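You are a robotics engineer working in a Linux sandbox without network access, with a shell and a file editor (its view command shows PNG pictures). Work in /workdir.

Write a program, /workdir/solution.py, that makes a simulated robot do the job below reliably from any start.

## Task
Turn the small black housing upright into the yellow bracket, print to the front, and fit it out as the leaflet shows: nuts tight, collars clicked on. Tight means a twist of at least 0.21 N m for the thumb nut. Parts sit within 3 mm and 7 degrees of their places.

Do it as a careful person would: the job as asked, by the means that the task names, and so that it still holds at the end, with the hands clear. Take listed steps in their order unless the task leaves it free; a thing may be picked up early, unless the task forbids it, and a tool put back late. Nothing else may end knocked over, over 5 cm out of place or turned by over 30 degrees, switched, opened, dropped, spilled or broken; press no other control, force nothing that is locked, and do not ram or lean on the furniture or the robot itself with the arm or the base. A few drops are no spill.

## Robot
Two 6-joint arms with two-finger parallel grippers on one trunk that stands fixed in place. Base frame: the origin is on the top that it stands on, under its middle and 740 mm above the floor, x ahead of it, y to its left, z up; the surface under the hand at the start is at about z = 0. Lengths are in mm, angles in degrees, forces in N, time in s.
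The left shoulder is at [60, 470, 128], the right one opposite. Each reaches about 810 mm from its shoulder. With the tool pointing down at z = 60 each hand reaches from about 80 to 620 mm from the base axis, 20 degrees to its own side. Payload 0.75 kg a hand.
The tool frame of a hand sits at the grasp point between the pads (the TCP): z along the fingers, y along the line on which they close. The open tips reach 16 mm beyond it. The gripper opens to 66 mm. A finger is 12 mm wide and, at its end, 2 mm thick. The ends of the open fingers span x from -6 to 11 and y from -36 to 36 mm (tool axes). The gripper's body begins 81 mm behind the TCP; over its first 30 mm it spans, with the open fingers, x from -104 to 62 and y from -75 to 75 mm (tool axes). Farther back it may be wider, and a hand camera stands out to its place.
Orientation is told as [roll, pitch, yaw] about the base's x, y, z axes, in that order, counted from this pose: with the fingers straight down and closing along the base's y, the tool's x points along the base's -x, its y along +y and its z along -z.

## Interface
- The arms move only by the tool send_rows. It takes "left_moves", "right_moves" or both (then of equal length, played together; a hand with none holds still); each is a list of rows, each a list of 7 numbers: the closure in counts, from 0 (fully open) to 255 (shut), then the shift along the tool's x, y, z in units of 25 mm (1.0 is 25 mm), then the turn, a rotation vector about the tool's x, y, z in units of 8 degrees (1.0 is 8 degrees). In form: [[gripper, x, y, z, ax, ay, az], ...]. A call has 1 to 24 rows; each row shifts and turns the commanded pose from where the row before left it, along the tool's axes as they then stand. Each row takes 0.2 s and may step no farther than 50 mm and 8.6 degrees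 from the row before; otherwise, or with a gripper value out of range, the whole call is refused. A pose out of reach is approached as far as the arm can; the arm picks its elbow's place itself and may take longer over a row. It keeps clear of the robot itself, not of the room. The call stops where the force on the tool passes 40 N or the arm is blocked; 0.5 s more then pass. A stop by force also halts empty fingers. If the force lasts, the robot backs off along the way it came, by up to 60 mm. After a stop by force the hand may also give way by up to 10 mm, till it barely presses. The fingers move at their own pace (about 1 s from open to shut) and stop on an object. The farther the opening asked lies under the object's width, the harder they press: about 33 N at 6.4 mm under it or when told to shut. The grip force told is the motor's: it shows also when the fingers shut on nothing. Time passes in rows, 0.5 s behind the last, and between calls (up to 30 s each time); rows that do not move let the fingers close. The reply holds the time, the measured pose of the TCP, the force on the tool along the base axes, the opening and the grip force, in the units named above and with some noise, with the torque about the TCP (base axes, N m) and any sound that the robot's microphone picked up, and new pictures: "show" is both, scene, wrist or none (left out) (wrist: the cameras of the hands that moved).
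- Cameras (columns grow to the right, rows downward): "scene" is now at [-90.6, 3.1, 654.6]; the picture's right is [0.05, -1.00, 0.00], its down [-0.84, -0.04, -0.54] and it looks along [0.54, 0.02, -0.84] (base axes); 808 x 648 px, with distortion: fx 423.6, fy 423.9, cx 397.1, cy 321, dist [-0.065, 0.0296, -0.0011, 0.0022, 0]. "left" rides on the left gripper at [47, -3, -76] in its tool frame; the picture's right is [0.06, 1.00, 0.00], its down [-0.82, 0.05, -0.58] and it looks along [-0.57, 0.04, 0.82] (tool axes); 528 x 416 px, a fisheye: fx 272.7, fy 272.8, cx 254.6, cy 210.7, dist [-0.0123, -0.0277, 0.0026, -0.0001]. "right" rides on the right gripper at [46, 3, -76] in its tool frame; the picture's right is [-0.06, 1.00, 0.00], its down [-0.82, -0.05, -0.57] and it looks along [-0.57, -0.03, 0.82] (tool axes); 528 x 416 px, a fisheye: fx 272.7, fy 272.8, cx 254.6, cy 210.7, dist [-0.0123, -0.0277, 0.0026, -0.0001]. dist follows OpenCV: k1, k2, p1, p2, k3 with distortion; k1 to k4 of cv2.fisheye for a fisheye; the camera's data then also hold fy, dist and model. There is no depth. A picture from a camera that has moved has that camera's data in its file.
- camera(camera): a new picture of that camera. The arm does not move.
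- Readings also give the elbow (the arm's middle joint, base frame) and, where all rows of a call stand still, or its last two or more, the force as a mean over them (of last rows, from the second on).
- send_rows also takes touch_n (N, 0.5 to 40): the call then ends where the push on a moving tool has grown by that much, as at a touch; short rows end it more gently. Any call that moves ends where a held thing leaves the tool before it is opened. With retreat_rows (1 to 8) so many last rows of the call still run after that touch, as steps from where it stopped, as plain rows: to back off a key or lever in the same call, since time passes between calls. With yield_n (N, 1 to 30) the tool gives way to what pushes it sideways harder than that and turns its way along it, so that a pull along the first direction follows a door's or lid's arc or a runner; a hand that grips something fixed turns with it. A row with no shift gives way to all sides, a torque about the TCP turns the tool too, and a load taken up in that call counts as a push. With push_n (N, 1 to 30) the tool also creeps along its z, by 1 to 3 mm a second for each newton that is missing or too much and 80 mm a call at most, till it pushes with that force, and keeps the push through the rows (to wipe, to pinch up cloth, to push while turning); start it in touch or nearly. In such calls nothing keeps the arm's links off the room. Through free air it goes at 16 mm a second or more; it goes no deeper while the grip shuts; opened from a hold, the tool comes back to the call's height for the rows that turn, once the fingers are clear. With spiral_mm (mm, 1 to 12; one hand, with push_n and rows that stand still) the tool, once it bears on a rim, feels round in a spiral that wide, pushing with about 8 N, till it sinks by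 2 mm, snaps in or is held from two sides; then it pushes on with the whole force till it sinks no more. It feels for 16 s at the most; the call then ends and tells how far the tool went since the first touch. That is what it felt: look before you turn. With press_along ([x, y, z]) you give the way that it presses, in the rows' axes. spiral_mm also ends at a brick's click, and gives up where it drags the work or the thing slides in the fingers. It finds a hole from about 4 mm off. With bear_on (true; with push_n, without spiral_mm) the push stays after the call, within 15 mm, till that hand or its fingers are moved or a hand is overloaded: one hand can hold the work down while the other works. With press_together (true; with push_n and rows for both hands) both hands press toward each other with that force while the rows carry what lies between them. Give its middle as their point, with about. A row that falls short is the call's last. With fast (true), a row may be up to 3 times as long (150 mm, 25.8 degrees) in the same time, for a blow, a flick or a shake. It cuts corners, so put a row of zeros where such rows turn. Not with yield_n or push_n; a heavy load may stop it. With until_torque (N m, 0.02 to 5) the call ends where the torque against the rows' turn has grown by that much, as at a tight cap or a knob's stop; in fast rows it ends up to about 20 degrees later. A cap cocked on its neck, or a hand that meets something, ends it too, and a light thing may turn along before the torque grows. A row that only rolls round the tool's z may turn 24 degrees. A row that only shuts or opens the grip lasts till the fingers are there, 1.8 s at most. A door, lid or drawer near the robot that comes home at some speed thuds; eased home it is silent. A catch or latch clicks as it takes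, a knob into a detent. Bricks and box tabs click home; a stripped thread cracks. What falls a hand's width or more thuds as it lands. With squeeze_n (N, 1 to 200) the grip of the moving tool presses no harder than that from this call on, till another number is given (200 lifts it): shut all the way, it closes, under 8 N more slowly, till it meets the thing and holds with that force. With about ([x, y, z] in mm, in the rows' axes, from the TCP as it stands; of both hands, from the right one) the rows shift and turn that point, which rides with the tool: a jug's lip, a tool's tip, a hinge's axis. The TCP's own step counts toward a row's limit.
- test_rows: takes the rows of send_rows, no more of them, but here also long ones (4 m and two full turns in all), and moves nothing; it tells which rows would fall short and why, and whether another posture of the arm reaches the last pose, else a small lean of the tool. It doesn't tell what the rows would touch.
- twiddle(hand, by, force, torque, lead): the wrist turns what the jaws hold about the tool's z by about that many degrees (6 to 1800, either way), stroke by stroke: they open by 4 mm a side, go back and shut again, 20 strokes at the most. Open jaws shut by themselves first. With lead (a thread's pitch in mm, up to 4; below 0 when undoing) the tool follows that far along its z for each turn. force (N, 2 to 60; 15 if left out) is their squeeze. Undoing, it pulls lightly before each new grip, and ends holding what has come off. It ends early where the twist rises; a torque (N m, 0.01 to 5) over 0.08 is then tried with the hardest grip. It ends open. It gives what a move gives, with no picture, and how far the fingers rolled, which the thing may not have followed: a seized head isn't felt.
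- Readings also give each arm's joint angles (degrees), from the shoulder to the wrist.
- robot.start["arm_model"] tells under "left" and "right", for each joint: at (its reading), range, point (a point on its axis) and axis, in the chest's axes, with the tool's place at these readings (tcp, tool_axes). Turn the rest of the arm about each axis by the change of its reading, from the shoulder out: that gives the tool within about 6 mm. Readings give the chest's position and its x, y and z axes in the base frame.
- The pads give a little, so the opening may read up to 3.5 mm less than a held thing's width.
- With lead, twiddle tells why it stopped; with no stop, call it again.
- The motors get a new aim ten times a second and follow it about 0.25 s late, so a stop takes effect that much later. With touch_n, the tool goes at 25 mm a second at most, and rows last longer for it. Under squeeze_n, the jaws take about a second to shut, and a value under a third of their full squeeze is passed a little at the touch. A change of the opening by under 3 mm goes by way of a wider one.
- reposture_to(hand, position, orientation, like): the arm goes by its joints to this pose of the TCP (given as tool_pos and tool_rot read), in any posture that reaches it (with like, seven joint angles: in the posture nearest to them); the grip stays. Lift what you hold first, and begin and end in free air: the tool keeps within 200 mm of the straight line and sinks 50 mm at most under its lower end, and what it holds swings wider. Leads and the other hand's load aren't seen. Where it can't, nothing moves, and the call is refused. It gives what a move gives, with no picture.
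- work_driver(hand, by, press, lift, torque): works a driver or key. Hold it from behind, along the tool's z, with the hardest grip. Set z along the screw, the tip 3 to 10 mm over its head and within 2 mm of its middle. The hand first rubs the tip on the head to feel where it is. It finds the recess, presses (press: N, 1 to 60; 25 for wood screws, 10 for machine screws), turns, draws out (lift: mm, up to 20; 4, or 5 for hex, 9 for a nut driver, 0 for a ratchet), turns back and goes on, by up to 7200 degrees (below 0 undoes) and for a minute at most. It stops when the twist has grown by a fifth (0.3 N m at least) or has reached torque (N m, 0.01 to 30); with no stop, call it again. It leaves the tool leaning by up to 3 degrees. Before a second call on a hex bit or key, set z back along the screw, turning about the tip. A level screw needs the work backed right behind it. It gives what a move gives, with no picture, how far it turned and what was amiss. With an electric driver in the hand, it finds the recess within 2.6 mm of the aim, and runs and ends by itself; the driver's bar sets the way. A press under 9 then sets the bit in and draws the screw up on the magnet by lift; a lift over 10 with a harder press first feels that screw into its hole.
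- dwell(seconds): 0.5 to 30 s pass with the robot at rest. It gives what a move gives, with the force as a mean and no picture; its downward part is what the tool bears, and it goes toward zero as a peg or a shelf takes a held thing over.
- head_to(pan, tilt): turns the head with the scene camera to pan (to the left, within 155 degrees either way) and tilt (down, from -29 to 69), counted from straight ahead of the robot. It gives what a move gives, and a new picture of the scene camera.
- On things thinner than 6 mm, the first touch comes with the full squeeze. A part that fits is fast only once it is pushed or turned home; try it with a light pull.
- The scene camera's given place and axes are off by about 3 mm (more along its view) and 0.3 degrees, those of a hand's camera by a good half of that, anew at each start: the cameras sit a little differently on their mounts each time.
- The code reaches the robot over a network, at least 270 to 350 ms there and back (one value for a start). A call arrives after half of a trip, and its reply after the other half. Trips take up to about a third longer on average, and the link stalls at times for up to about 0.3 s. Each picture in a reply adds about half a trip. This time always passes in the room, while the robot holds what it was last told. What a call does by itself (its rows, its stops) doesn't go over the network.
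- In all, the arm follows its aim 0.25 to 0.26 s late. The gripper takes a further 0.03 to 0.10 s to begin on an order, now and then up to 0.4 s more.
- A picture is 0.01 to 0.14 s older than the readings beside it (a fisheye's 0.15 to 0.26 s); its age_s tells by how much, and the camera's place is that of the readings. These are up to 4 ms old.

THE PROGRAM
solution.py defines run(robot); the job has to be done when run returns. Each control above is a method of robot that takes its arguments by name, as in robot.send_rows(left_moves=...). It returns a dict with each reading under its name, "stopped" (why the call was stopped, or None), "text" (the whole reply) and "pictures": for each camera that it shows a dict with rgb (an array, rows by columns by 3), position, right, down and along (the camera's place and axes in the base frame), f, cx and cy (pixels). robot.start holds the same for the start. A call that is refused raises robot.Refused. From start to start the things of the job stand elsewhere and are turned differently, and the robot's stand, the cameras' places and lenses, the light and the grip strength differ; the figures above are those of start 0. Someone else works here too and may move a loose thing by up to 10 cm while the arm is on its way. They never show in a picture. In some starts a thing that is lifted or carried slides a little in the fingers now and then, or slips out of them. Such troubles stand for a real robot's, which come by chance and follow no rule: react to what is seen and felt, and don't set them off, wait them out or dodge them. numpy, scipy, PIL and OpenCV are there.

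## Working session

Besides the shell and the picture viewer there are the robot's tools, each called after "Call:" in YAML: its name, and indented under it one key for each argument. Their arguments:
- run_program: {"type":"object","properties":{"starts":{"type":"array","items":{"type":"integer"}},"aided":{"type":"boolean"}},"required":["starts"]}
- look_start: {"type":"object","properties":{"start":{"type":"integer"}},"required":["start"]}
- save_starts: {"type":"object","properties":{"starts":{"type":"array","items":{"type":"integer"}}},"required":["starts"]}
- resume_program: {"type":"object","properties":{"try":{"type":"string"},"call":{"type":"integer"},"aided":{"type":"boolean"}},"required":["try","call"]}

Start 0 reads:
t: 0.0
left_tool_pos: [317.6, 157.7, 250.5]
left_tool_rot: [0.5, 0.4, -0.1]
left_force: [0.5, 0.3, 0.0]
left_torque: [-0.01, 0.03, -0.02]
left_width: 66.0
left_grip_force: 0.1
left_joint angles: [50.5, 9.8, 0.0, 73.2, 0.0, 97.7, 50.4]
left_elbow: [129.5, 386.1, 412.9]
right_tool_pos: [335.2, -114.7, 249.3]
right_tool_rot: [-0.5, 0.4, 0.2]
right_force: [-0.7, 0.4, 0.4]
right_torque: [0.01, -0.01, -0.03]
right_width: 66.0
right_grip_force: 0.0
right_joint angles: [52.2, 19.8, 0.0, 58.9, 0.1, 102.0, 52.0]
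right_elbow: [155.7, -342.7, 390.5]
chest position: [-0.0, -0.1, 128.1]
chest axes: [[1.0, 0.0004, 0.0], [-0.0004, 1.0, 0.0], [0.0, 0.0, 1.0]]
head pan, tilt: [2.6, 57.4]
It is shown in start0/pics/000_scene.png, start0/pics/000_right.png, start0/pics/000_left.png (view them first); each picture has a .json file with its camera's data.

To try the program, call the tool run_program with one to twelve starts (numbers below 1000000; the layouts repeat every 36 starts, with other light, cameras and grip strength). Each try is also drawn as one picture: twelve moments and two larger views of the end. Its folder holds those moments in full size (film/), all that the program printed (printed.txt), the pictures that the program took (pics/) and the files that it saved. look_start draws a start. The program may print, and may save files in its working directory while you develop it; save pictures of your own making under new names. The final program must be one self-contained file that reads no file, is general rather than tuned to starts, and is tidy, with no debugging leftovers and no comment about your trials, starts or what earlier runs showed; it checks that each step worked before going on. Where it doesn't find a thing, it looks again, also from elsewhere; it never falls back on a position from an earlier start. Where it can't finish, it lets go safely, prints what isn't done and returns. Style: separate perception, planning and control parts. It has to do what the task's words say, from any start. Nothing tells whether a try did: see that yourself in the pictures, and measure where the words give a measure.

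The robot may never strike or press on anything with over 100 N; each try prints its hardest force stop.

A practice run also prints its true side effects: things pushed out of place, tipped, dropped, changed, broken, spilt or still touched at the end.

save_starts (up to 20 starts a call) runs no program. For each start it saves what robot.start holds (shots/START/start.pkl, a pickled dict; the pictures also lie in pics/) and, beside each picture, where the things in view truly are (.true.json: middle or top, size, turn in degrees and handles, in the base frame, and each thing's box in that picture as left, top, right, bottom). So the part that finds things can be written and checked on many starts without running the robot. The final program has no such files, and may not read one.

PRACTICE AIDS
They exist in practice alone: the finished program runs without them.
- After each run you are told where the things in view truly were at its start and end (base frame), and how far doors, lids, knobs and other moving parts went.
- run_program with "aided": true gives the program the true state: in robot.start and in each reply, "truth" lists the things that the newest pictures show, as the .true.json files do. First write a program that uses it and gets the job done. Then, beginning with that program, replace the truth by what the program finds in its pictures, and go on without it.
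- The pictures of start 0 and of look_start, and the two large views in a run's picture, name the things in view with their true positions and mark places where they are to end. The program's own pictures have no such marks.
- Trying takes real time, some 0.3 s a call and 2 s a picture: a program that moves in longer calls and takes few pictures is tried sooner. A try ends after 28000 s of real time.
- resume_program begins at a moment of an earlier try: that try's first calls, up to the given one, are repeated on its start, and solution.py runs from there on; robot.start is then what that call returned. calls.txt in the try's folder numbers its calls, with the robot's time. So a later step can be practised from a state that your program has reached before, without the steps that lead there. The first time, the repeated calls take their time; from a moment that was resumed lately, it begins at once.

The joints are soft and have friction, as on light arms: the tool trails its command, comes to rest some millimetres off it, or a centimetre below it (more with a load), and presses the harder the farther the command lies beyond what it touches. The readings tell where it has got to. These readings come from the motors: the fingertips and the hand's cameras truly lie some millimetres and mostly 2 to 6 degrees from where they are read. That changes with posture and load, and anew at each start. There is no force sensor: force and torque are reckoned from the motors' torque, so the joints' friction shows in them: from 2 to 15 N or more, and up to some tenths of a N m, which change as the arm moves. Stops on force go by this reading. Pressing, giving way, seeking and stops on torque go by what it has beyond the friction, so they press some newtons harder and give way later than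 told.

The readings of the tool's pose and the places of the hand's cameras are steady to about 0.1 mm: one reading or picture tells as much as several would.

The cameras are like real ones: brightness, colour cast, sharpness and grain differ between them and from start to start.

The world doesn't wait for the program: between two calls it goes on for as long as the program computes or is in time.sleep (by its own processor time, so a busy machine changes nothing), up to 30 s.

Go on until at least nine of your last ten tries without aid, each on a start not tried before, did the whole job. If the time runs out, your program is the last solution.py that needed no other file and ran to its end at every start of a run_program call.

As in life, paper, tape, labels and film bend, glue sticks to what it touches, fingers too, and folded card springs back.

```bash
cd /workdir; ls -laR . | head -50; cat start0/pics/*.json; nproc; free -g; python3 -c "import cv2, numpy, scipy; print(cv2.__version__, numpy.__version__, scipy.__version__)"
```

```text
.:
total 16
drwxr-xr-x  4 agent agent 4096 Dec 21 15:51 .
drwxr-xr-x 22 root  root  4096 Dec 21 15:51 ..
drwxr-xr-x  2 agent agent 4096 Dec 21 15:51 pics
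drwxr-xr-x  3 agent agent 4096 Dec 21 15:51 start0

./pics:
total 8
drwxr-xr-x 2 agent agent 4096 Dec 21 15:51 .
drwxr-xr-x 4 agent agent 4096 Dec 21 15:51 ..

./start0:
total 12
drwxr-xr-x 3 agent agent 4096 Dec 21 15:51 .
drwxr-xr-x 4 agent agent 4096 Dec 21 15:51 ..
drwxr-xr-x 2 agent agent 4096 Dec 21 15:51 pics

./start0/pics:
total 1200
drwxr-xr-x 2 agent agent   4096 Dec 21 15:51 .
drwxr-xr-x 3 agent agent   4096 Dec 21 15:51 ..
-rw-r--r-- 1 agent agent    273 Jan  1  1970 000_left.json
-rw-r--r-- 1 agent agent 301309 Jan  1  1970 000_left.png
-rw-r--r-- 1 agent agent    274 Jan  1  1970 000_right.json
-rw-r--r-- 1 agent agent 285378 Jan  1  1970 000_right.png
-rw-r--r-- 1 agent agent    270 Jan  1  1970 000_scene.json
-rw-r--r-- 1 agent agent 617560 Jan  1  1970 000_scene.png
{"position": [271.0, 153.1, 325.8], "right": [-0.0585, 0.9982, 0.0087], "down": [0.8204, 0.0432, 0.5701], "along": [0.5688, 0.0405, -0.8215], "f": 272.7, "cx": 254.6, "cy": 210.7, "fy": 272.8, "dist": [-0.0123, -0.0277, 0.0026, -0.0001], "model": "fisheye", "age_s": 0.214}{"position": [289.2, -110.2, 326.0], "right": [0.0565, 0.9984, -0.0099], "down": [0.8212, -0.0407, 0.5693], "along": [0.568, -0.0403, -0.822], "f": 272.7, "cx": 254.6, "cy": 210.7, "fy": 272.8, "dist": [-0.0123, -0.0277, 0.0026, -0.0001], "model": "fisheye", "age_s": 0.202}{"position": [-90.6, 3.1, 654.6], "right": [0.0453, -0.999, 0.0], "down": [-0.8418, -0.0381, -0.5384], "along": [0.5379, 0.0244, -0.8427], "f": 423.6, "cx": 397.1, "cy": 321.0, "fy": 423.9, "dist": [-0.065, 0.0296, -0.0011, 0.0022, 0], "model": "radial", "age_s": 0.042}2
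               total        used        free      shared  buff/cache   available
Mem:               3           0           3           0           0           3
Swap:              0           0           0
4.12.0 2.3.5 1.16.1
```

View /workdir/start0/pics/000_scene.png

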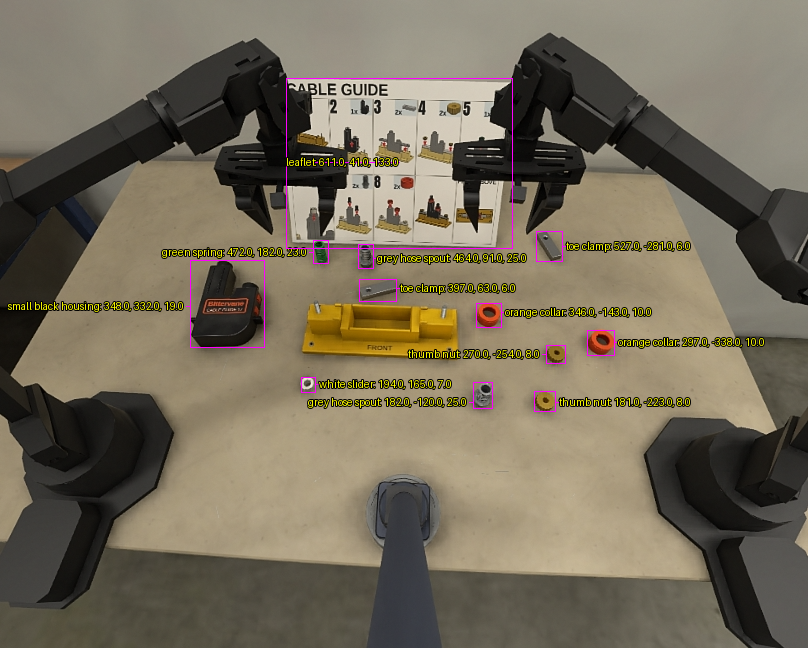

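View /workdir/start0/pics/000_right.png

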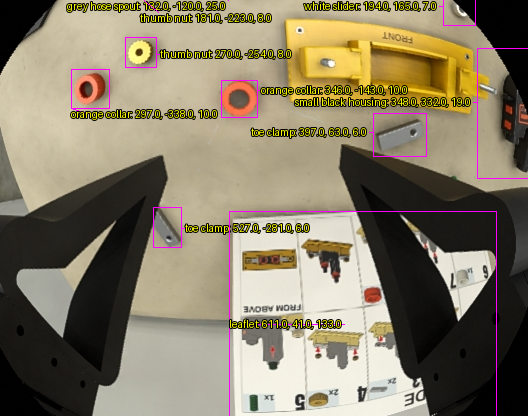

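View /workdir/start0/pics/000_left.png

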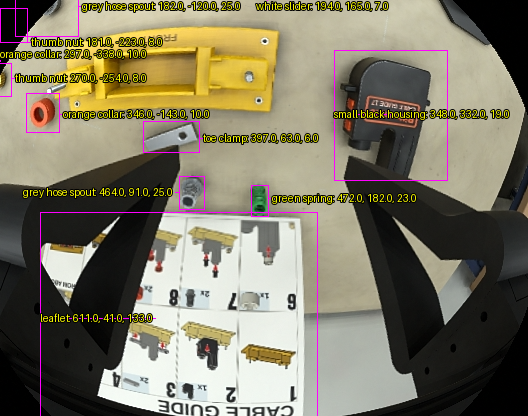

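Call:
save_starts:
  starts: [0,1,2,3,4,5,6,7,8,9,10,11,12,13,14,15,16,17,18,19]

```text
shots/0: start.pkl, pics/000_scene.true.json, pics/000_right.true.json, pics/000_left.true.json
shots/1: start.pkl, pics/000_scene.true.json, pics/000_right.true.json, pics/000_left.true.json
shots/2: start.pkl, pics/000_scene.true.json, pics/000_right.true.json, pics/000_left.true.json
shots/3: start.pkl, pics/000_scene.true.json, pics/000_right.true.json, pics/000_left.true.json
shots/4: start.pkl, pics/000_scene.true.json, pics/000_right.true.json, pics/000_left.true.json
shots/5: start.pkl, pics/000_scene.true.json, pics/000_right.true.json, pics/000_left.true.json
shots/6: start.pkl, pics/000_scene.true.json, pics/000_right.true.json, pics/000_left.true.json
shots/7: start.pkl, pics/000_scene.true.json, pics/000_right.true.json, pics/000_left.true.json
shots/8: start.pkl, pics/000_scene.true.json, pics/000_right.true.json, pics/000_left.true.json
shots/9: start.pkl, pics/000_scene.true.json, pics/000_right.true.json, pics/000_left.true.json
shots/10: start.pkl, pics/000_scene.true.json, pics/000_right.true.json, pics/000_left.true.json
shots/11: start.pkl, pics/000_scene.true.json, pics/000_right.true.json, pics/000_left.true.json
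shots/12: start.pkl, pics/000_scene.true.json, pics/000_right.true.json, pics/000_left.true.json
shots/13: start.pkl, pics/000_scene.true.json, pics/000_right.true.json, pics/000_left.true.json
shots/14: start.pkl, pics/000_scene.true.json, pics/000_right.true.json, pics/000_left.true.json
shots/15: start.pkl, pics/000_scene.true.json, pics/000_right.true.json, pics/000_left.true.json
shots/16: start.pkl, pics/000_scene.true.json, pics/000_right.true.json, pics/000_left.true.json
shots/17: start.pkl, pics/000_scene.true.json, pics/000_right.true.json, pics/000_left.true.json
shots/18: start.pkl, pics/000_scene.true.json, pics/000_right.true.json, pics/000_left.true.json
shots/19: start.pkl, pics/000_scene.true.json, pics/000_right.true.json, pics/000_left.true.json
```

Call:
look_start:
  start: 1

```text
t: 0.0
left_tool_pos: [317.6, 156.7, 249.4]
left_tool_rot: [0.6, 0.5, 0.0]
left_force: [0.4, 0.1, 0.3]
left_torque: [0.03, -0.03, -0.01]
left_width: 65.9
left_grip_force: 0.1
left_joint angles: [50.5, 9.9, 0.0, 73.2, 0.0, 97.7, 50.5]
left_elbow: [131.2, 386.9, 414.5]
right_tool_pos: [307.2, -177.3, 251.2]
right_tool_rot: [-0.4, 0.3, 0.1]
right_force: [-0.2, -0.9, 0.2]
right_torque: [-0.01, 0.0, -0.02]
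right_width: 66.0
right_grip_force: 0.0
right_joint angles: [49.8, 5.2, 0.0, 79.2, 0.0, 96.1, 49.7]
right_elbow: [115.0, -404.7, 421.6]
chest position: [0.0, 0.1, 128.1]
chest axes: [[1.0, 0.0, 0.0], [0.0, 1.0, 0.0], [0.0, 0.0, 1.0]]
head pan, tilt: [-1.1, 61.4]
pictures: runs/002_start1/pics/000_scene.png, runs/002_start1/pics/000_right.png, runs/002_start1/pics/000_left.png
```

```bash
cd /workdir; cat shots/0/pics/000_scene.true.json; echo; python3 -c "
import pickle
s=pickle.load(open('shots/0/start.pkl','rb'))
for k,v in s.items():
    if k=='pictures':
        for c,p in v.items(): print(c,{a:(b if a!='rgb' else b.shape) for a,b in p.items()})
    else: print(k,repr(v))
"
```

```text
{"time_s": 0.0, "things": [{"name": "small black housing", "centre": [348.0, 332.0, 19.0], "size": [128.0, 38.0, 174.0], "yaw": -86.0, "tilt": 90, "foot_top_z": [0.0, 38.0], "box": [190, 260, 264, 347]}, {"name": "green spring", "centre": [472.0, 182.0, 23.0], "size": [21.0, 21.0, 45.0], "yaw": 52.0, "tilt": 0, "foot_top_z": [0.0, 45.0], "box": [313, 240, 328, 263]}, {"name": "white slider", "centre": [194.0, 165.0, 7.0], "size": [22.0, 22.0, 14.0], "yaw": -53.0, "tilt": 0, "foot_top_z": [0.0, 14.0], "box": [301, 377, 315, 392]}, {"name": "toe clamp", "centre": [397.0, 63.0, 6.0], "size": [68.0, 22.0, 12.0], "yaw": 110.0, "tilt": 0, "foot_top_z": [0.0, 12.0], "box": [359, 279, 396, 301]}, {"name": "grey hose spout", "centre": [182.0, -120.0, 25.0], "size": [31.0, 31.0, 50.0], "yaw": -46.0, "tilt": 0, "foot_top_z": [0.0, 50.0], "box": [473, 382, 492, 408]}, {"name": "toe clamp", "centre": [527.0, -281.0, 6.0], "size": [68.0, 22.0, 12.0], "yaw": 19.0, "tilt": 0, "foot_top_z": [0.0, 12.0], "box": [536, 231, 562, 261]}, {"name": "grey hose spout", "centre": [464.0, 91.0, 25.0], "size": [31.0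, 31.0, 50.0], "yaw": 99.0, "tilt": 0, "foot_top_z": [0.0, 50.0], "box": [358, 244, 373, 268]}, {"name": "thumb nut", "centre": [181.0, -223.0, 8.0], "size": [30.0, 30.0, 16.0], "yaw": 100.0, "tilt": 0, "foot_top_z": [0.0, 16.0], "box": [534, 391, 555, 411]}, {"name": "orange collar", "centre": [346.0, -143.0, 10.0], "size": [40.0, 40.0, 20.0], "yaw": -87.0, "tilt": 0, "foot_top_z": [0.0, 21.0], "box": [476, 303, 501, 327]}, {"name": "thumb nut", "centre": [270.0, -254.0, 8.0], "size": [30.0, 30.0, 16.0], "yaw": 48.0, "tilt": 0, "foot_top_z": [0.0, 16.0], "box": [546, 345, 565, 363]}, {"name": "orange collar", "centre": [297.0, -338.0, 10.0], "size": [40.0, 40.0, 20.0], "yaw": -133.0, "tilt": 0, "foot_top_z": [0.0, 21.0], "box": [587, 330, 614, 355]}, {"name": "leaflet", "centre": [611.0, 41.0, 133.0], "size": [420.0, 193.0, 265.0], "yaw": -89.0, "tilt": 0, "foot_top_z": [0.0, 265.0], "box": [286, 78, 512, 248]}]}
stopped None
text 't: 0.0\nleft_tool_pos: [317.6, 157.7, 250.5]\nleft_tool_rot: [0.5, 0.4, -0.1]\nleft_force: [0.5, 0.3, 0.0]\nleft_torque: [-0.01, 0.03, -0.02]\nleft_width: 66.0\nleft_grip_force: 0.1\nleft_joint angles: [50.5, 9.8, 0.0, 73.2, 0.0, 97.7, 50.4]\nleft_elbow: [129.5, 386.1, 412.9]\nright_tool_pos: [335.2, -114.7, 249.3]\nright_tool_rot: [-0.5, 0.4, 0.2]\nright_force: [-0.7, 0.4, 0.4]\nright_torque: [0.01, -0.01, -0.03]\nright_width: 66.0\nright_grip_force: 0.0\nright_joint angles: [52.2, 19.8, 0.0, 58.9, 0.1, 102.0, 52.0]\nright_elbow: [155.7, -342.7, 390.5]\nchest position: [-0.0, -0.1, 128.1]\nchest axes: [[1.0, 0.0004, 0.0], [-0.0004, 1.0, 0.0], [0.0, 0.0, 1.0]]\nhead pan, tilt: [2.6, 57.4]'
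t 0.0
left_tool_pos [317.6, 157.7, 250.5]
left_tool_rot [0.5, 0.4, -0.1]
left_force [0.5, 0.3, 0.0]
left_torque [-0.01, 0.03, -0.02]
left_width 66.0
left_grip_force 0.1
left_joint angles [50.5, 9.8, 0.0, 73.2, 0.0, 97.7, 50.4]
left_elbow [129.5, 386.1, 412.9]
right_tool_pos [335.2, -114.7, 249.3]
right_tool_rot [-0.5, 0.4, 0.2]
right_force [-0.7, 0.4, 0.4]
right_torque [0.01, -0.01, -0.03]
right_width 66.0
right_grip_force 0.0
right_joint angles [52.2, 19.8, 0.0, 58.9, 0.1, 102.0, 52.0]
right_elbow [155.7, -342.7, 390.5]
chest position [-0.0, -0.1, 128.1]
chest axes [[1.0, 0.0004, 0.0], [-0.0004, 1.0, 0.0], [0.0, 0.0, 1.0]]
head pan, tilt [2.6, 57.4]
scene {'position': array([-90.6,   3.1, 654.6]), 'right': array([ 0.0453, -0.999 ,  0.    ]), 'down': array([-0.8418, -0.0381, -0.5384]), 'along': array([ 0.5379,  0.0244, -0.8427]), 'f': 423.6, 'cx': 397.1, 'cy': 321.0, 'fy': 423.9, 'dist': array([-0.065 ,  0.0296, -0.0011,  0.0022,  0.    ]), 'model': 'radial', 'age_s': 0.042, 'rgb': (648, 808, 3)}
right {'position': array([ 289.2, -110.2,  326. ]), 'right': array([ 0.0565,  0.9984, -0.0099]), 'down': array([ 0.8212, -0.0407,  0.5693]), 'along': array([ 0.568 , -0.0403, -0.822 ]), 'f': 272.7, 'cx': 254.6, 'cy': 210.7, 'fy': 272.8, 'dist': array([-0.0123, -0.0277,  0.0026, -0.0001]), 'model': 'fisheye', 'age_s': 0.202, 'rgb': (416, 528, 3)}
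left {'position': array([271. , 153.1, 325.8]), 'right': array([-0.0585,  0.9982,  0.0087]), 'down': array([0.8204, 0.0432, 0.5701]), 'along': array([ 0.5688,  0.0405, -0.8215]), 'f': 272.7, 'cx': 254.6, 'cy': 210.7, 'fy': 272.8, 'dist': array([-0.0123, -0.0277,  0.0026, -0.0001]), 'model': 'fisheye', 'age_s': 0.214, 'rgb': (416, 528, 3)}
arm_model {'left': {'at': [50.52, 9.79, 0.0, 73.2, 0.0, 97.69, 50.39], 'range': [[-175.0, 175.0], [-104.0, 70.0], [0.0, 0.0], [2.0, 178.0], [-175.0, 175.0], [-105.0, 126.0], [-175.0, 175.0]], 'point': [[60.0, 470.0, -48.0], [60.0, 470.0, 0.0], [60.0, 470.0, 0.0], [129.7, 385.3, 285.5], [256.0, 232.1, 310.0], [319.1, 155.5, 322.2], [318.3, 156.5, 217.4]], 'axis': [[0.0, 0.0, -1.0], [0.7718, 0.6358, 0.0], [0.0, 0.0, 0.0], [0.7718, 0.6358, 0.0], [-0.6311, 0.7661, -0.1221], [0.7718, 0.6358, 0.0], [0.0075, -0.0091, 0.9999]], 'slides': [False, False, False, False, False, False, False], 'tcp': [317.6, 157.3, 122.4], 'tool_axes': [[-1.0, 0.0015, 0.0067], [0.0015, 1.0, 0.0091], [-0.0067, 0.0091, -0.9999]]}, 'right': {'at': [52.2, 19.78, 0.0, 58.87, 0.07, 102.04, 51.99], 'range': [[-175.0, 175.0], [-104.0, 70.0], [0.0, 0.0], [2.0, 178.0], [-175.0, 175.0], [-105.0, 126.0], [-175.0, 175.0]], 'point': [[60.0, -470.0, -48.0], [60.0, -470.0, 0.0], [60.0, -470.0, 0.0], [156.6, -345.5, 262.2], [276.8, -190.6, 301.6], [336.9, -113.1, 321.3], [336.0, -114.0, 216.5]], 'axis': [[0.0, 0.0, 1.0], [-0.7901, 0.613, 0.0], [0.0, 0.0, 0.0], [-0.7901, 0.613, 0.0], [0.601, 0.7746, 0.1969], [-0.7903, 0.6128, 0.0012], [-0.0083, -0.0087, -0.9999]], 'slides': [False, False, False, False, False, False, False], 'tcp': [335.3, -114.9, 121.5], 'tool_axes': [[-1.0, -0.003, 0.0076], [-0.0031, 1.0, -0.0087], [-0.0075, -0.0087, -0.9999]]}}
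```

View /workdir/runs/002_start1/pics/000_scene.png

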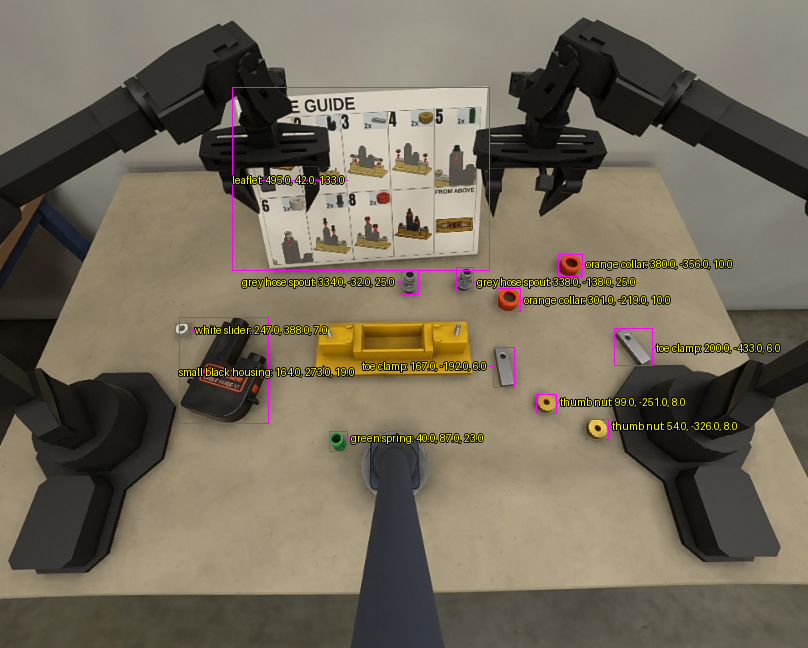

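Call:
save_starts:
  starts: [20,21,22,23,24,25,26,27,28,29,30,31,32,33,34,35]

```text
shots/20: start.pkl, pics/000_scene.true.json, pics/000_right.true.json, pics/000_left.true.json
shots/21: start.pkl, pics/000_scene.true.json, pics/000_right.true.json, pics/000_left.true.json
shots/22: start.pkl, pics/000_scene.true.json, pics/000_right.true.json, pics/000_left.true.json
shots/23: start.pkl, pics/000_scene.true.json, pics/000_right.true.json, pics/000_left.true.json
shots/24: start.pkl, pics/000_scene.true.json, pics/000_right.true.json, pics/000_left.true.json
shots/25: start.pkl, pics/000_scene.true.json, pics/000_right.true.json, pics/000_left.true.json
shots/26: start.pkl, pics/000_scene.true.json, pics/000_right.true.json, pics/000_left.true.json
shots/27: start.pkl, pics/000_scene.true.json, pics/000_right.true.json, pics/000_left.true.json
shots/28: start.pkl, pics/000_scene.true.json, pics/000_right.true.json, pics/000_left.true.json
shots/29: start.pkl, pics/000_scene.true.json, pics/000_right.true.json, pics/000_left.true.json
shots/30: start.pkl, pics/000_scene.true.json, pics/000_right.true.json, pics/000_left.true.json
shots/31: start.pkl, pics/000_scene.true.json, pics/000_right.true.json, pics/000_left.true.json
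shots/32: start.pkl, pics/000_scene.true.json, pics/000_right.true.json, pics/000_left.true.json
shots/33: start.pkl, pics/000_scene.true.json, pics/000_right.true.json, pics/000_left.true.json
shots/34: start.pkl, pics/000_scene.true.json, pics/000_right.true.json, pics/000_left.true.json
shots/35: start.pkl, pics/000_scene.true.json, pics/000_right.true.json, pics/000_left.true.json
```

```bash
cd /workdir; mkdir -p dev; python3 -c "
import json,pickle
for i in range(36):
    T=json.load(open(f'shots/{i}/pics/000_scene.true.json'))['things']
    s=pickle.load(open(f'shots/{i}/start.pkl','rb'))
    print(i,len(T),' '.join(f\"{t['name'].split()[-1][:4]}({t['centre'][0]:.0f},{t['centre'][1]:.0f}\"+(f\",y{t['yaw']:.0f}\" if t['name'].split()[-1] in('housing','leaflet') else '')+(f\",t{t['tilt']}\" if t['tilt'] and 'hous' not in t['name'] else '')+')' for t in T))
print({(t['name'],tuple(t['size'])) for i in range(36) for t in json.load(open(f'shots/{i}/pics/000_scene.true.json'))['things']})
"
python3 - <<E
import cv2,numpy as np,pickle
for k in range(3):
    ims=[]
    for i in range(12*k,12*k+12):
        im=pickle.load(open(f'/workdir/shots/{i}/start.pkl','rb'))['pictures']['scene']['rgb'][40:560,60:760,::-1].copy()
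        im=cv2.resize(im,None,fx=.7,fy=.7,interpolation=cv2.INTER_AREA); cv2.putText(im,str(i),(5,25),0,.8,(0,0,255),2); ims.append(im)
    cv2.imwrite(f'/workdir/dev/m{k}.jpg',np.vstack([np.hstack(ims[r*4:r*4+4]) for r in range(3)]))
E
```

```text
0 12 hous(348,332,y-86) spri(472,182) slid(194,165) clam(397,63) spou(182,-120) clam(527,-281) spou(464,91) nut(181,-223) coll(346,-143) nut(270,-254) coll(297,-338) leaf(611,41,y-89)
1 12 hous(164,273,y-107) spri(40,87) slid(247,388) clam(200,-433) spou(338,-138) clam(167,-192) spou(334,-32) nut(54,-326) coll(301,-219) nut(99,-251) coll(380,-356) leaf(495,42,y-86)
2 12 hous(366,197,y-104) spri(367,346) slid(414,321) clam(465,-112) spou(377,-326) clam(436,-18) spou(60,-116) nut(147,-377) coll(464,-354) nut(243,-347) coll(351,-403) leaf(658,23,y-88)
3 12 hous(247,251,y-81) spri(389,38) slid(182,-74) clam(5,-102) spou(400,-310) clam(387,-13) spou(88,-81) nut(264,-223) coll(327,-221) nut(219,-311) coll(286,-384) leaf(574,-57,y-98)
4 12 hous(92,253,y-79) spri(199,387) slid(293,314) clam(23,-115) spou(185,-193) clam(224,16) spou(271,-260) nut(41,-314) coll(121,-335) nut(186,-269) coll(201,-367) leaf(413,-3,y-100)
5 12 hous(336,330,y-91) spri(366,218) slid(189,217) clam(475,-18) spou(198,-62) clam(465,-145) spou(511,73) nut(189,-309) coll(298,-281) nut(244,-169) coll(529,-297) leaf(644,15,y-90)
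6 12 hous(194,302,y-91) spri(305,157) slid(25,230) clam(241,-395) spou(245,168) clam(292,-85) spou(303,22) nut(214,-170) coll(176,-241) nut(30,-309) coll(141,-329) leaf(468,92,y-85)
7 11 hous(174,265,y-110) spri(282,427) slid(350,-77) clam(373,-175) spou(386,-383) clam(507,-311) spou(99,-88) nut(58,-255) coll(386,-276) nut(236,-296) coll(472,-230)
8 12 hous(371,296,y-98) spri(369,113) slid(198,355) clam(500,-292) spou(421,146) clam(440,38) spou(171,-352) nut(339,-176) coll(432,-184) nut(230,-201) coll(358,-342) leaf(605,12,y-94)
9 12 hous(358,231,y-103) spri(230,384) slid(33,279) clam(358,-62) spou(423,-44) clam(96,-93) spou(170,-340) nut(73,-332) coll(247,-311) nut(260,-240) coll(413,-235) leaf(594,-130,y-88)
10 12 hous(377,302,y-89) spri(376,160) slid(111,217) clam(566,-299) spou(209,-297) clam(54,-117) spou(319,-207) nut(234,-148) coll(495,-153) nut(384,-154) coll(448,-230) leaf(651,142,y-91)
11 12 hous(271,188,y-93) spri(382,305) slid(404,355) clam(319,-242) spou(474,106) clam(102,-137) spou(132,-266) nut(210,-237) coll(424,-260) nut(324,-415) coll(471,-388) leaf(651,-165,y-87)
12 12 hous(86,288,y-99) spri(227,342) slid(330,149) clam(232,-418) spou(337,250) clam(322,90) spou(183,-152) nut(130,-210) coll(380,-176) nut(60,-243) coll(292,-291) leaf(501,90,y-86)
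13 12 hous(219,319,y-107) spri(431,191) slid(154,98) clam(315,-375) spou(115,-289) clam(154,-139) spou(114,-47) nut(198,-221) coll(425,-101) nut(275,-168) coll(454,-258) leaf(617,44,y-102)
14 12 hous(201,311,y-98) spri(21,116) slid(11,164) clam(313,-202) spou(54,-228) clam(324,-26) spou(307,-120) nut(-21,-239) coll(211,-177) nut(146,-192) coll(164,-310) leaf(470,84,y-89)
15 12 hous(272,285,y-90) spri(157,164) slid(429,313) clam(346,-54) spou(429,228) clam(209,-383) spou(374,159) nut(102,-218) coll(378,-196) nut(251,-267) coll(435,-293) leaf(607,76,y-94)
16 12 hous(133,251,y-101) spri(162,50) slid(408,268) clam(318,-200) spou(295,-447) clam(136,-356) spou(378,-63) nut(82,-193) coll(466,-204) nut(170,-276) coll(226,-399) leaf(570,87,y-83)
17 12 hous(324,313,y-91) spri(377,178) slid(75,153) clam(449,-260) spou(245,-124) clam(352,-74) spou(106,-256) nut(148,-175) coll(481,-142) nut(285,-180) coll(373,-235) leaf(605,123,y-91)
18 12 hous(189,315,y-81) spri(411,307) slid(274,497) clam(10,-207) spou(424,178) clam(350,-69) spou(319,-340) nut(131,-281) coll(456,-110) nut(271,-208) coll(436,-264) leaf(610,120,y-88)
19 12 hous(188,259,y-99) spri(261,-9) slid(40,297) clam(353,-248) spou(223,-477) clam(342,-365) spou(147,-243) nut(10,-301) coll(119,-311) nut(190,-292) coll(276,-307) leaf(454,70,y-103)
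20 12 hous(276,218,y-95) spri(294,332) slid(172,354) clam(167,-333) spou(38,-86) clam(355,-35) spou(276,-235) nut(198,-199) coll(344,-281) nut(221,-363) coll(427,-375) leaf(607,-10,y-94)
21 12 hous(158,146,y-59) spri(-18,257) slid(340,292) clam(411,-80) spou(387,154) clam(233,-256) spou(148,-33) nut(52,-348) coll(311,-275) nut(233,-335) coll(466,-311) leaf(576,25,y-92)
22 12 hous(300,302,y-88) spri(463,429) slid(103,277) clam(441,-154) spou(272,-140) clam(431,91) spou(202,-243) nut(133,-240) coll(288,-234) nut(316,-319) coll(386,-225) leaf(645,-76,y-85)
23 12 hous(299,312,y-92) spri(413,75) slid(133,211) clam(375,-397) spou(578,-208) clam(404,-150) spou(264,-379) nut(177,-199) coll(298,-290) nut(264,-210) coll(410,-241) leaf(638,57,y-87)
24 12 hous(255,241,y-89) spri(415,184) slid(116,314) clam(394,-148) spou(426,-33) clam(374,50) spou(439,-100) nut(179,-235) coll(355,-241) nut(214,-351) coll(328,-328) leaf(587,0,y-89)
25 12 hous(368,314,y-59) spri(199,370) slid(186,444) clam(480,-218) spou(114,-245) clam(33,-92) spou(388,-394) nut(238,-188) coll(442,-101) nut(409,-172) coll(325,-297) leaf(625,135,y-91)
26 12 hous(109,273,y-74) spri(257,-78) slid(299,66) clam(-84,-270) spou(273,-28) clam(-91,-22) spou(250,-320) nut(169,-207) coll(228,-215) nut(119,-352) coll(342,-318) leaf(467,4,y-88)
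27 12 hous(261,346,y-106) spri(369,172) slid(3,169) clam(113,-216) spou(400,86) clam(129,53) spou(291,-341) nut(199,-221) coll(237,-147) nut(253,-251) coll(359,-200) leaf(606,32,y-85)
28 12 hous(214,233,y-85) spri(339,148) slid(141,351) clam(257,-446) spou(232,-344) clam(404,-80) spou(350,-165) nut(69,-246) coll(241,-193) nut(174,-223) coll(368,-286) leaf(597,-9,y-85)
29 12 hous(211,284,y-81) spri(232,418) slid(309,129) clam(372,-269) spou(337,58) clam(482,-348) spou(164,-204) nut(167,-279) coll(305,-237) nut(232,-298) coll(312,-357) leaf(484,-2,y-92)
30 12 hous(244,316,y-124) spri(481,360) slid(406,146) clam(302,-401) spou(156,-252) clam(136,-37) spou(370,-381) nut(194,-189) coll(333,-270) nut(280,-163) coll(380,-197) leaf(603,-63,y-85)
31 12 hous(257,334,y-102) spri(336,471) slid(103,266) clam(364,-12) spou(525,-140) clam(237,-326) spou(113,31) nut(145,-118) coll(215,-234) nut(203,-143) coll(465,-131) leaf(559,218,y-92)
32 12 hous(255,275,y-95) spri(30,109) slid(405,330) clam(129,-167) spou(410,38) clam(-4,-221) spou(334,-19) nut(164,-275) coll(311,-126) nut(228,-269) coll(389,-323) leaf(545,48,y-91)
33 12 hous(268,241,y-103) spri(-26,126) slid(8,273) clam(58,-325) spou(318,-201) clam(-14,-156) spou(66,-58) nut(15,-227) coll(422,-205) nut(231,-281) coll(333,-317) leaf(535,58,y-82)
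34 12 hous(150,248,y-75) spri(451,86) slid(327,289) clam(110,-128) spou(357,-311) clam(428,-64) spou(388,67) nut(216,-235) coll(398,-179) nut(192,-324) coll(291,-334) leaf(601,94,y-93)
35 11 hous(226,213,y-94) spri(25,93) slid(91,46) clam(26,-241) spou(158,-246) clam(332,-3) spou(392,-159) nut(233,-317) coll(222,-397) nut(132,-302) coll(427,-320)
{('toe clamp', (68.0, 22.0, 12.0)), ('green spring', (21.0, 21.0, 45.0)), ('small black housing', (128.0, 38.0, 174.0)), ('leaflet', (420.0, 193.0, 265.0)), ('orange collar', (40.0, 40.0, 20.0)), ('white slider', (22.0, 22.0, 14.0)), ('thumb nut', (30.0, 30.0, 16.0)), ('grey hose spout', (31.0, 31.0, 50.0))}
```

View /workdir/dev/m0.jpg

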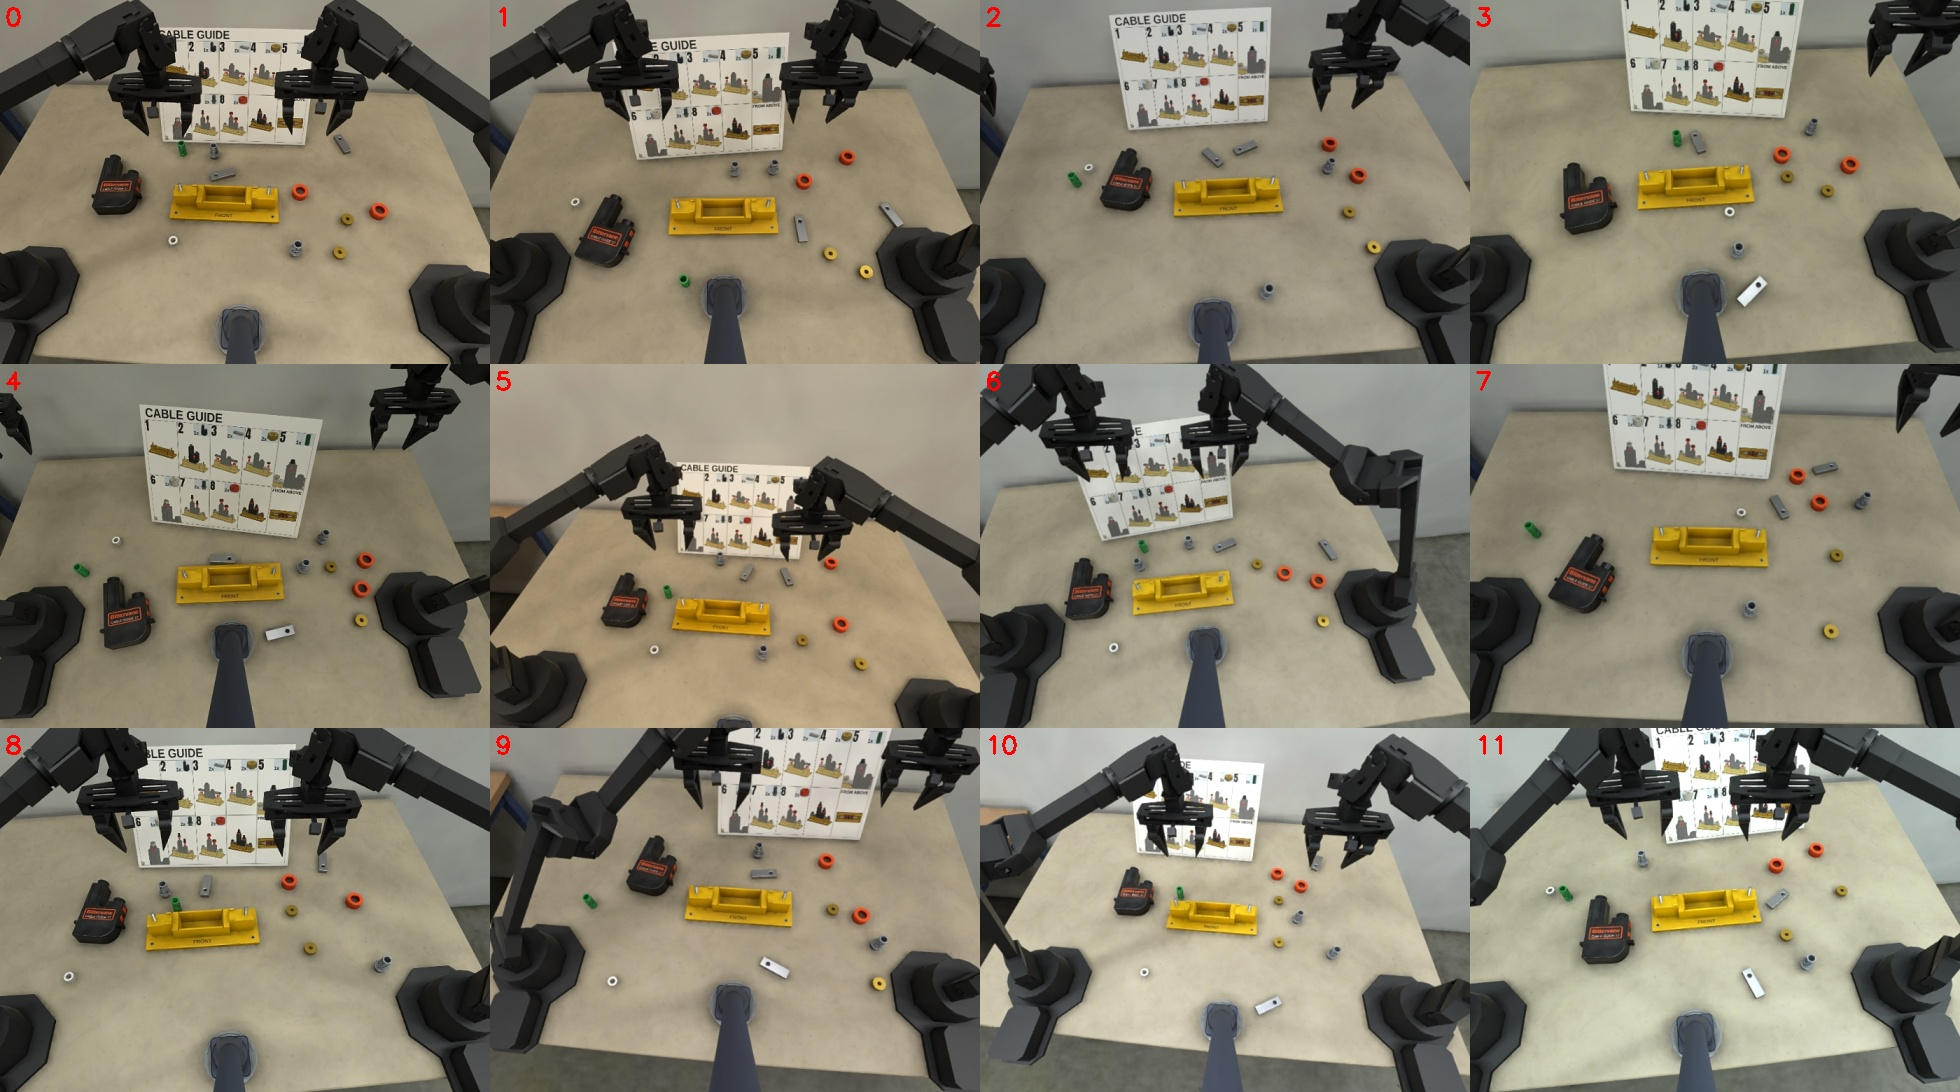

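```bash
cd /workdir; cat > dev/base0.py <<'E'
import numpy as np, cv2, pickle
from scipy.spatial.transform import Rotation as Rot
R0=np.diag([-1.,1.,-1.])
def rpy(r,p,y): return Rot.from_euler('xyz',[r,p,y],degrees=True).as_matrix()@R0
class X:
    def __init__(s,robot):
        s.r=robot; s.last=robot.start; s.cmd={h:s.pose(h) for h in('left','right')}; s.g={'left':0,'right':0}; s.n=0
    def pose(s,h): return np.array(s.last[h+'_tool_pos'],float), rpy(*s.last[h+'_tool_rot'])
    def rows(s,h,p,R,step=40,g=None,frm=None):
        p0,Ra=frm or s.cmd[h]; p=np.array(p,float)
        rv=Rot.from_matrix(Ra.T@R).as_rotvec()
        n=int(max(1,np.ceil(np.linalg.norm(p-p0)/step),np.ceil(np.degrees(np.linalg.norm(rv))/8)))
        out=[];Rc=Ra
        for i in range(n):
            out.append([s.g[h] if g is None else g,*(Rc.T@(p-p0)/n/25),*(np.degrees(rv)/n/8)])
            Rc=Rc@Rot.from_rotvec(rv/n).as_matrix()
        return [[float(x) for x in r] for r in out]
    def move(s,h,p,R,step=40,g=None,**k):
        rows=s.rows(h,p,R,step,g)
        if g is not None: s.g[h]=g
        for i in range(0,len(rows),24):
            s.last=s.r.send_rows(**{h+'_moves':rows[i:i+24]},**k)
        s.cmd[h]=(np.array(p,float),R)
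        q,Q=s.pose(h)
        print(h,'cmd',np.round(p,1),'err',np.round(q-p,1),'rot',np.round(np.degrees(Rot.from_matrix(Q@R.T).as_rotvec()),1),'F',s.last[h+'_force'],'w',s.last[h+'_width'],s.last['stopped'],'t',s.last['t'])
        return s.last
    def pic(s,c,tag=''):
        r=s.r.camera(camera=c)
        pickle.dump(dict(r,last={k:v for k,v in s.last.items() if k!='pictures'}),open(f'p{s.n:03d}_{c}{tag}.pkl','wb')); s.n+=1
        return r
E
cat dev/base0.py > solution.py; cat >> solution.py <<'E'
def run(robot):
    x=X(robot)
    x.move('right',[300,-350,250],rpy(0,0,0))
    print(x.last['text'])
    for (px,py,pz) in [(500,170,170),(500,40,170),(500,-70,170),(530,170,260),(530,40,260),(530,-70,260)]:
        x.move('left',[px,py,pz],rpy(0,-15,0)); r=x.pic('left')
    print(r['text'], r.keys())
    x.move('left',[400,330,250],rpy(0,0,0))
    x.pic('scene')
    x.move('left',[330,330,120],rpy(0,0,0)); x.pic('left')
    x.move('left',[380,330,90],rpy(0,30,0)); x.pic('left')
    x.move('left',[380,330,150],rpy(0,30,0))
    x.move('left',[320,50,150],rpy(0,30,0)); x.pic('left')
    x.move('left',[290,120,100],rpy(0,0,0)); x.pic('left')
    x.move('left',[290,0,100],rpy(0,0,0)); x.pic('left')
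    x.move('left',[290,0,100],rpy(0,0,0))
    x.move('left',[290,0,100],rpy(0,0,0))
E
```

```text
(no output)
```

Call:
run_program:
  starts: [0]
  aided: true

```text
start 0: the program ran to its end; ended at 36 s after 28 calls; force stops 0; side effects: none; picture: runs/004_start0/film.png
truly, at the start (base frame, mm): small black housing middle [348.0, 332.0, 19.0], turned -86.0 degrees; green spring middle [472.0, 182.0, 23.0], turned 52.0 degrees; white slider middle [194.0, 165.0, 7.0], turned -53.0 degrees; toe clamp middle [397.0, 63.0, 6.0], turned 110.0 degrees; grey hose spout middle [182.0, -120.0, 25.0], turned -46.0 degrees; toe clamp middle [527.0, -281.0, 6.0], turned 19.0 degrees; grey hose spout middle [464.0, 91.0, 25.0], turned 99.0 degrees; thumb nut middle [181.0, -223.0, 8.0], turned 100.0 degrees; orange collar middle [346.0, -143.0, 10.0], turned -87.0 degrees; thumb nut middle [270.0, -254.0, 8.0], turned 48.0 degrees; orange collar middle [297.0, -338.0, 10.0], turned -133.0 degrees; leaflet middle [611.0, 41.0, 133.0], turned -89.0 degrees
truly, at the end (base frame, mm): small black housing middle [348.0, 332.0, 19.0], turned -86.0 degrees; green spring middle [472.0, 182.0, 23.0], turned 52.0 degrees; white slider middle [194.0, 165.0, 7.0], turned -53.0 degrees; toe clamp middle [397.0, 63.0, 6.0], turned 110.0 degrees; grey hose spout middle [182.0, -120.0, 25.0], turned -46.0 degrees; toe clamp middle [527.0, -281.0, 6.0], turned 19.0 degrees; grey hose spout middle [464.0, 91.0, 25.0], turned 99.0 degrees; thumb nut middle [181.0, -223.0, 8.0], turned 100.0 degrees; orange collar middle [346.0, -143.0, 10.0], turned -87.0 degrees; thumb nut middle [270.0, -254.0, 8.0], turned 48.0 degrees; orange collar middle [297.0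, -338.0, 10.0], turned -133.0 degrees; leaflet middle [611.0, 41.0, 133.0], turned -89.0 degrees
d [ 300 -350  250] err [2.5 2.7 0.5] rot [0.2 0.6 0.1] F [2.5, 0.1, 2.4] w 66.0 None t 2.0
t: 2.0
left_tool_pos: [317.5, 157.4, 250.7]
left_tool_rot: [0.4, 0.5, -0.1]
left_force: [-1.5, 0.1, -0.9]
left_torque: [-0.09, -0.05, 0.01]
left_width: 66.0
left_grip_force: 0.0
left_joint angles: [50.5, 9.8, 0.0, 73.2, 0.1, 97.7, 50.4]
left_elbow: [129.5, 386.1, 412.9]
right_tool_pos: [302.5, -347.3, 250.5]
right_tool_rot: [0.2, 0.6, 0.1]
right_force: [2.5, 0.1, 2.4]
right_torque: [-0.04, 0.05, -0.02]
right_width: 66.0
right_grip_force: 0.0
right_joint angles: [26.5, -16.1, 0.0, 102.8, 0.4, 93.8, 26.4]
right_elbow: [39.1, -481.4, 432.5]
right joints allow a turn about the tool's z of: [140.0, -200.0]
chest position: [-0.0, -0.1, 128.1]
chest axes: [[1.0, 0.0, 0.0], [0.0, 1.0, 0.0], [0.0, 0.0, 1.0]]
head pan, tilt: [2.6, 57.4]
left cmd [500 170 170] err [-2.2  0.   3.9] rot [-0.3  0.5 -0.2] F [-2.2, 1.9, 0.0] w 66.0 None t 4.1
left cmd [500  40 170] err [ 0.  29.2  2.4] rot [-0.5 -0.  -0.1] F [-1.5, 1.7, -0.8] w 66.0 None t 6.4
left cmd [500 -70 170] err [ -0.2 139.    2.4] rot [-0.4  0.  -0.1] F [-1.0, 2.3, 0.2] w 66.0 None t 8.1
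left cmd [530 170 260] err [  3.8 136.3 -14.5] rot [-0.2  1.4 -0. ] F [5.6, -2.4, 2.0] w 66.0 None t 11.2
left cmd [530  40 260] err [ -1.6 139.9  -1.1] rot [-0.5  0.2 -0.4] F [-4.9, 2.2, -2.6] w 66.0 None t 13.4
left cmd [530 -70 260] err [ -0.9 242.7  -0.9] rot [-0.6  0.1 -0.2] F [-2.0, 1.4, -0.6] w 66.0 None t 15.2
taken dict_keys(['stopped', 'text', 'taken', 'truth', 'pictures'])
left cmd [400 330 250] err [  4.  241.  -11.2] rot [-1.6  0.6 -0.1] F [3.4, 1.1, 1.7] w 66.0 None t 19.2
left cmd [330 330 120] err [  0.8 240.9  -9.9] rot [-1.7  0.8  0. ] F [3.2, 0.8, -0.7] w 66.0 None t 21.6
left cmd [380 330  90] err [ -2.5 239.5  -4.3] rot [-1.2 -0.8 -0.1] F [-3.0, -1.0, -0.3] w 66.0 None t 23.8
left cmd [380 330 150] err [ -1.9 239.8 -18.4] rot [-1.6  1.3  0.2] F [-0.5, -0.3, -1.4] w 66.0 None t 25.7
left cmd [320  50 150] err [-2.100e+00  2.462e+02 -2.000e-01] rot [-0.4 -0.3 -0.3] F [-2.5, 2.7, 0.4] w 66.0 None t 28.3
left cmd [290 120 100] err [ -1.6 238.6  -4.7] rot [-0.4  0.9 -0.3] F [2.4, -0.9, -0.3] w 66.0 None t 30.6
left cmd [290   0 100] err [ -3.2 246.2  -1.9] rot [-0.7 -0.3  0.1] F [-2.0, 1.5, -0.7] w 66.0 None t 32.6
left cmd [290   0 100] err [ -2.7 244.8  -1.4] rot [-0.7 -0.3 -0. ] F [-2.5, 2.8, -1.6] w 66.0 None t 34.4
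left cmd [290   0 100] err [ -2.6 244.6  -1.3] rot [-0.7 -0.4 -0. ] F [-2.0, 2.3, 0.0] w 66.0 None t 35.5
```

```bash
cd /workdir/runs/004_start0; ls . pics film | head -80; head -c 1500 calls.txt; python3 -c "
import pickle
for f in ['p001_left.pkl','p002_left.pkl']:
    print(pickle.load(open(f,'rb'))['last']['text'])
"
```

```text
.:
calls.txt
film
film.png
p000_left.pkl
p001_left.pkl
p002_left.pkl
p003_left.pkl
p004_left.pkl
p005_left.pkl
p006_scene.pkl
p007_left.pkl
p008_left.pkl
p009_left.pkl
p010_left.pkl
p011_left.pkl
pics
printed.txt
solution.py

film:
00_0s.png
01_7s.png
02_7s.png
03_14s.png
04_19s.png
05_19s.png
06_20s.png
07_20s.png
08_26s.png
09_33s.png
10_33s.png
11_36s.png

pics:
000_left.json
000_left.png
000_right.json
000_right.png
000_scene.json
000_scene.png
003_left.json
003_left.png
006_left.json
006_left.png
008_left.json
008_left.png
010_left.json
010_left.png
013_left.json
013_left.png
015_left.json
015_left.png
018_scene.json
018_scene.png
020_left.json
020_left.png
022_left.json
022_left.png
026_left.json
026_left.png
028_left.json
028_left.png
031_left.json
031_left.png
1 2.0 s send_rows
2 4.1 s send_rows
3 4.4 s camera
4 6.4 s send_rows
5 6.8 s camera
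6 8.1 s send_rows
7 8.5 s camera
8 11.2 s send_rows
9 11.6 s camera
10 13.4 s send_rows
11 13.8 s camera
12 15.2 s send_rows
13 15.6 s camera
14 19.2 s send_rows
15 19.6 s camera
16 21.6 s send_rows
17 22.0 s camera
18 23.8 s send_rows
19 24.2 s camera
20 25.7 s send_rows
21 28.3 s send_rows
22 28.7 s camera
23 30.6 s send_rows
24 30.9 s camera
25 32.6 s send_rows
26 33.0 s camera
27 34.4 s send_rows
28 35.5 s send_rows
t: 6.4
left_tool_pos: [500.0, 69.2, 172.4]
left_tool_rot: [-0.5, -15.0, 0.0]
left_force: [-1.5, 1.7, -0.8]
left_torque: [-0.08, 0.0, -0.05]
left_width: 66.0
left_grip_force: 0.1
left_joint angles: [45.8, 54.3, 0.0, 14.1, -10.5, 100.6, 42.8]
left_elbow: [254.1, 272.4, 253.8]
left hand out of reach, approached as far as the arm can: row 4 (row 4: the arm is stretched; short by 31.0 mm and 0.0 degrees)
right_tool_pos: [301.3, -349.2, 249.8]
right_tool_rot: [0.3, 0.5, 0.0]
right_force: [2.3, 1.3, 0.1]
right_torque: [-0.06, 0.03, 0.0]
right_width: 66.0
right_grip_force: 0.1
right_joint angles: [26.1, -16.6, 0.0, 103.3, 0.6, 93.6, 26.1]
right_elbow: [33.5, -480.7, 432.2]
left joints allow a turn about the tool's z of: [210.0, -130.0]
chest position: [-0.0, -0.1, 128.1]
chest axes: [[1.0, 0.0, 0.0], [0.0, 1.0, 0.0], [0.0, 0.0, 1.0]]
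head pan, tilt: [2.6, 57.4]
t: 8.1
left_tool_pos: [499.8, 69.0, 172.4]
left_tool_rot: [-0.4, -15.0, 0.0]
left_force: [-1.0, 2.3, 0.2]
left_torque: [-0.05, -0.05, -0.03]
left_width: 66.0
left_grip_force: 0.1
left_joint angles: [45.8, 54.5, 0.0, 13.6, -10.5, 100.9, 42.7]
left_elbow: [255.3, 271.8, 254.3]
left hand out of reach, approached as far as the arm can: row 1 (row 1: the arm is stretched; short by 34.0 mm and 0.0 degrees)
right_tool_pos: [301.2, -349.3, 249.7]
right_tool_rot: [0.4, 0.5, 0.0]
right_force: [2.3, 1.8, 0.8]
right_torque: [-0.03, 0.05, -0.03]
right_width: 66.0
right_grip_force: 0.0
right_joint angles: [26.1, -16.6, 0.0, 103.4, 0.6, 93.6, 26.1]
right_elbow: [33.5, -480.7, 432.2]
left joints allow a turn about the tool's z of: [210.0, -130.0]
chest position: [-0.0, -0.1, 128.1]
chest axes: [[1.0, 0.0, 0.0], [0.0, 1.0, 0.0], [0.0, 0.0, 1.0]]
head pan, tilt: [2.6, 57.4]
```

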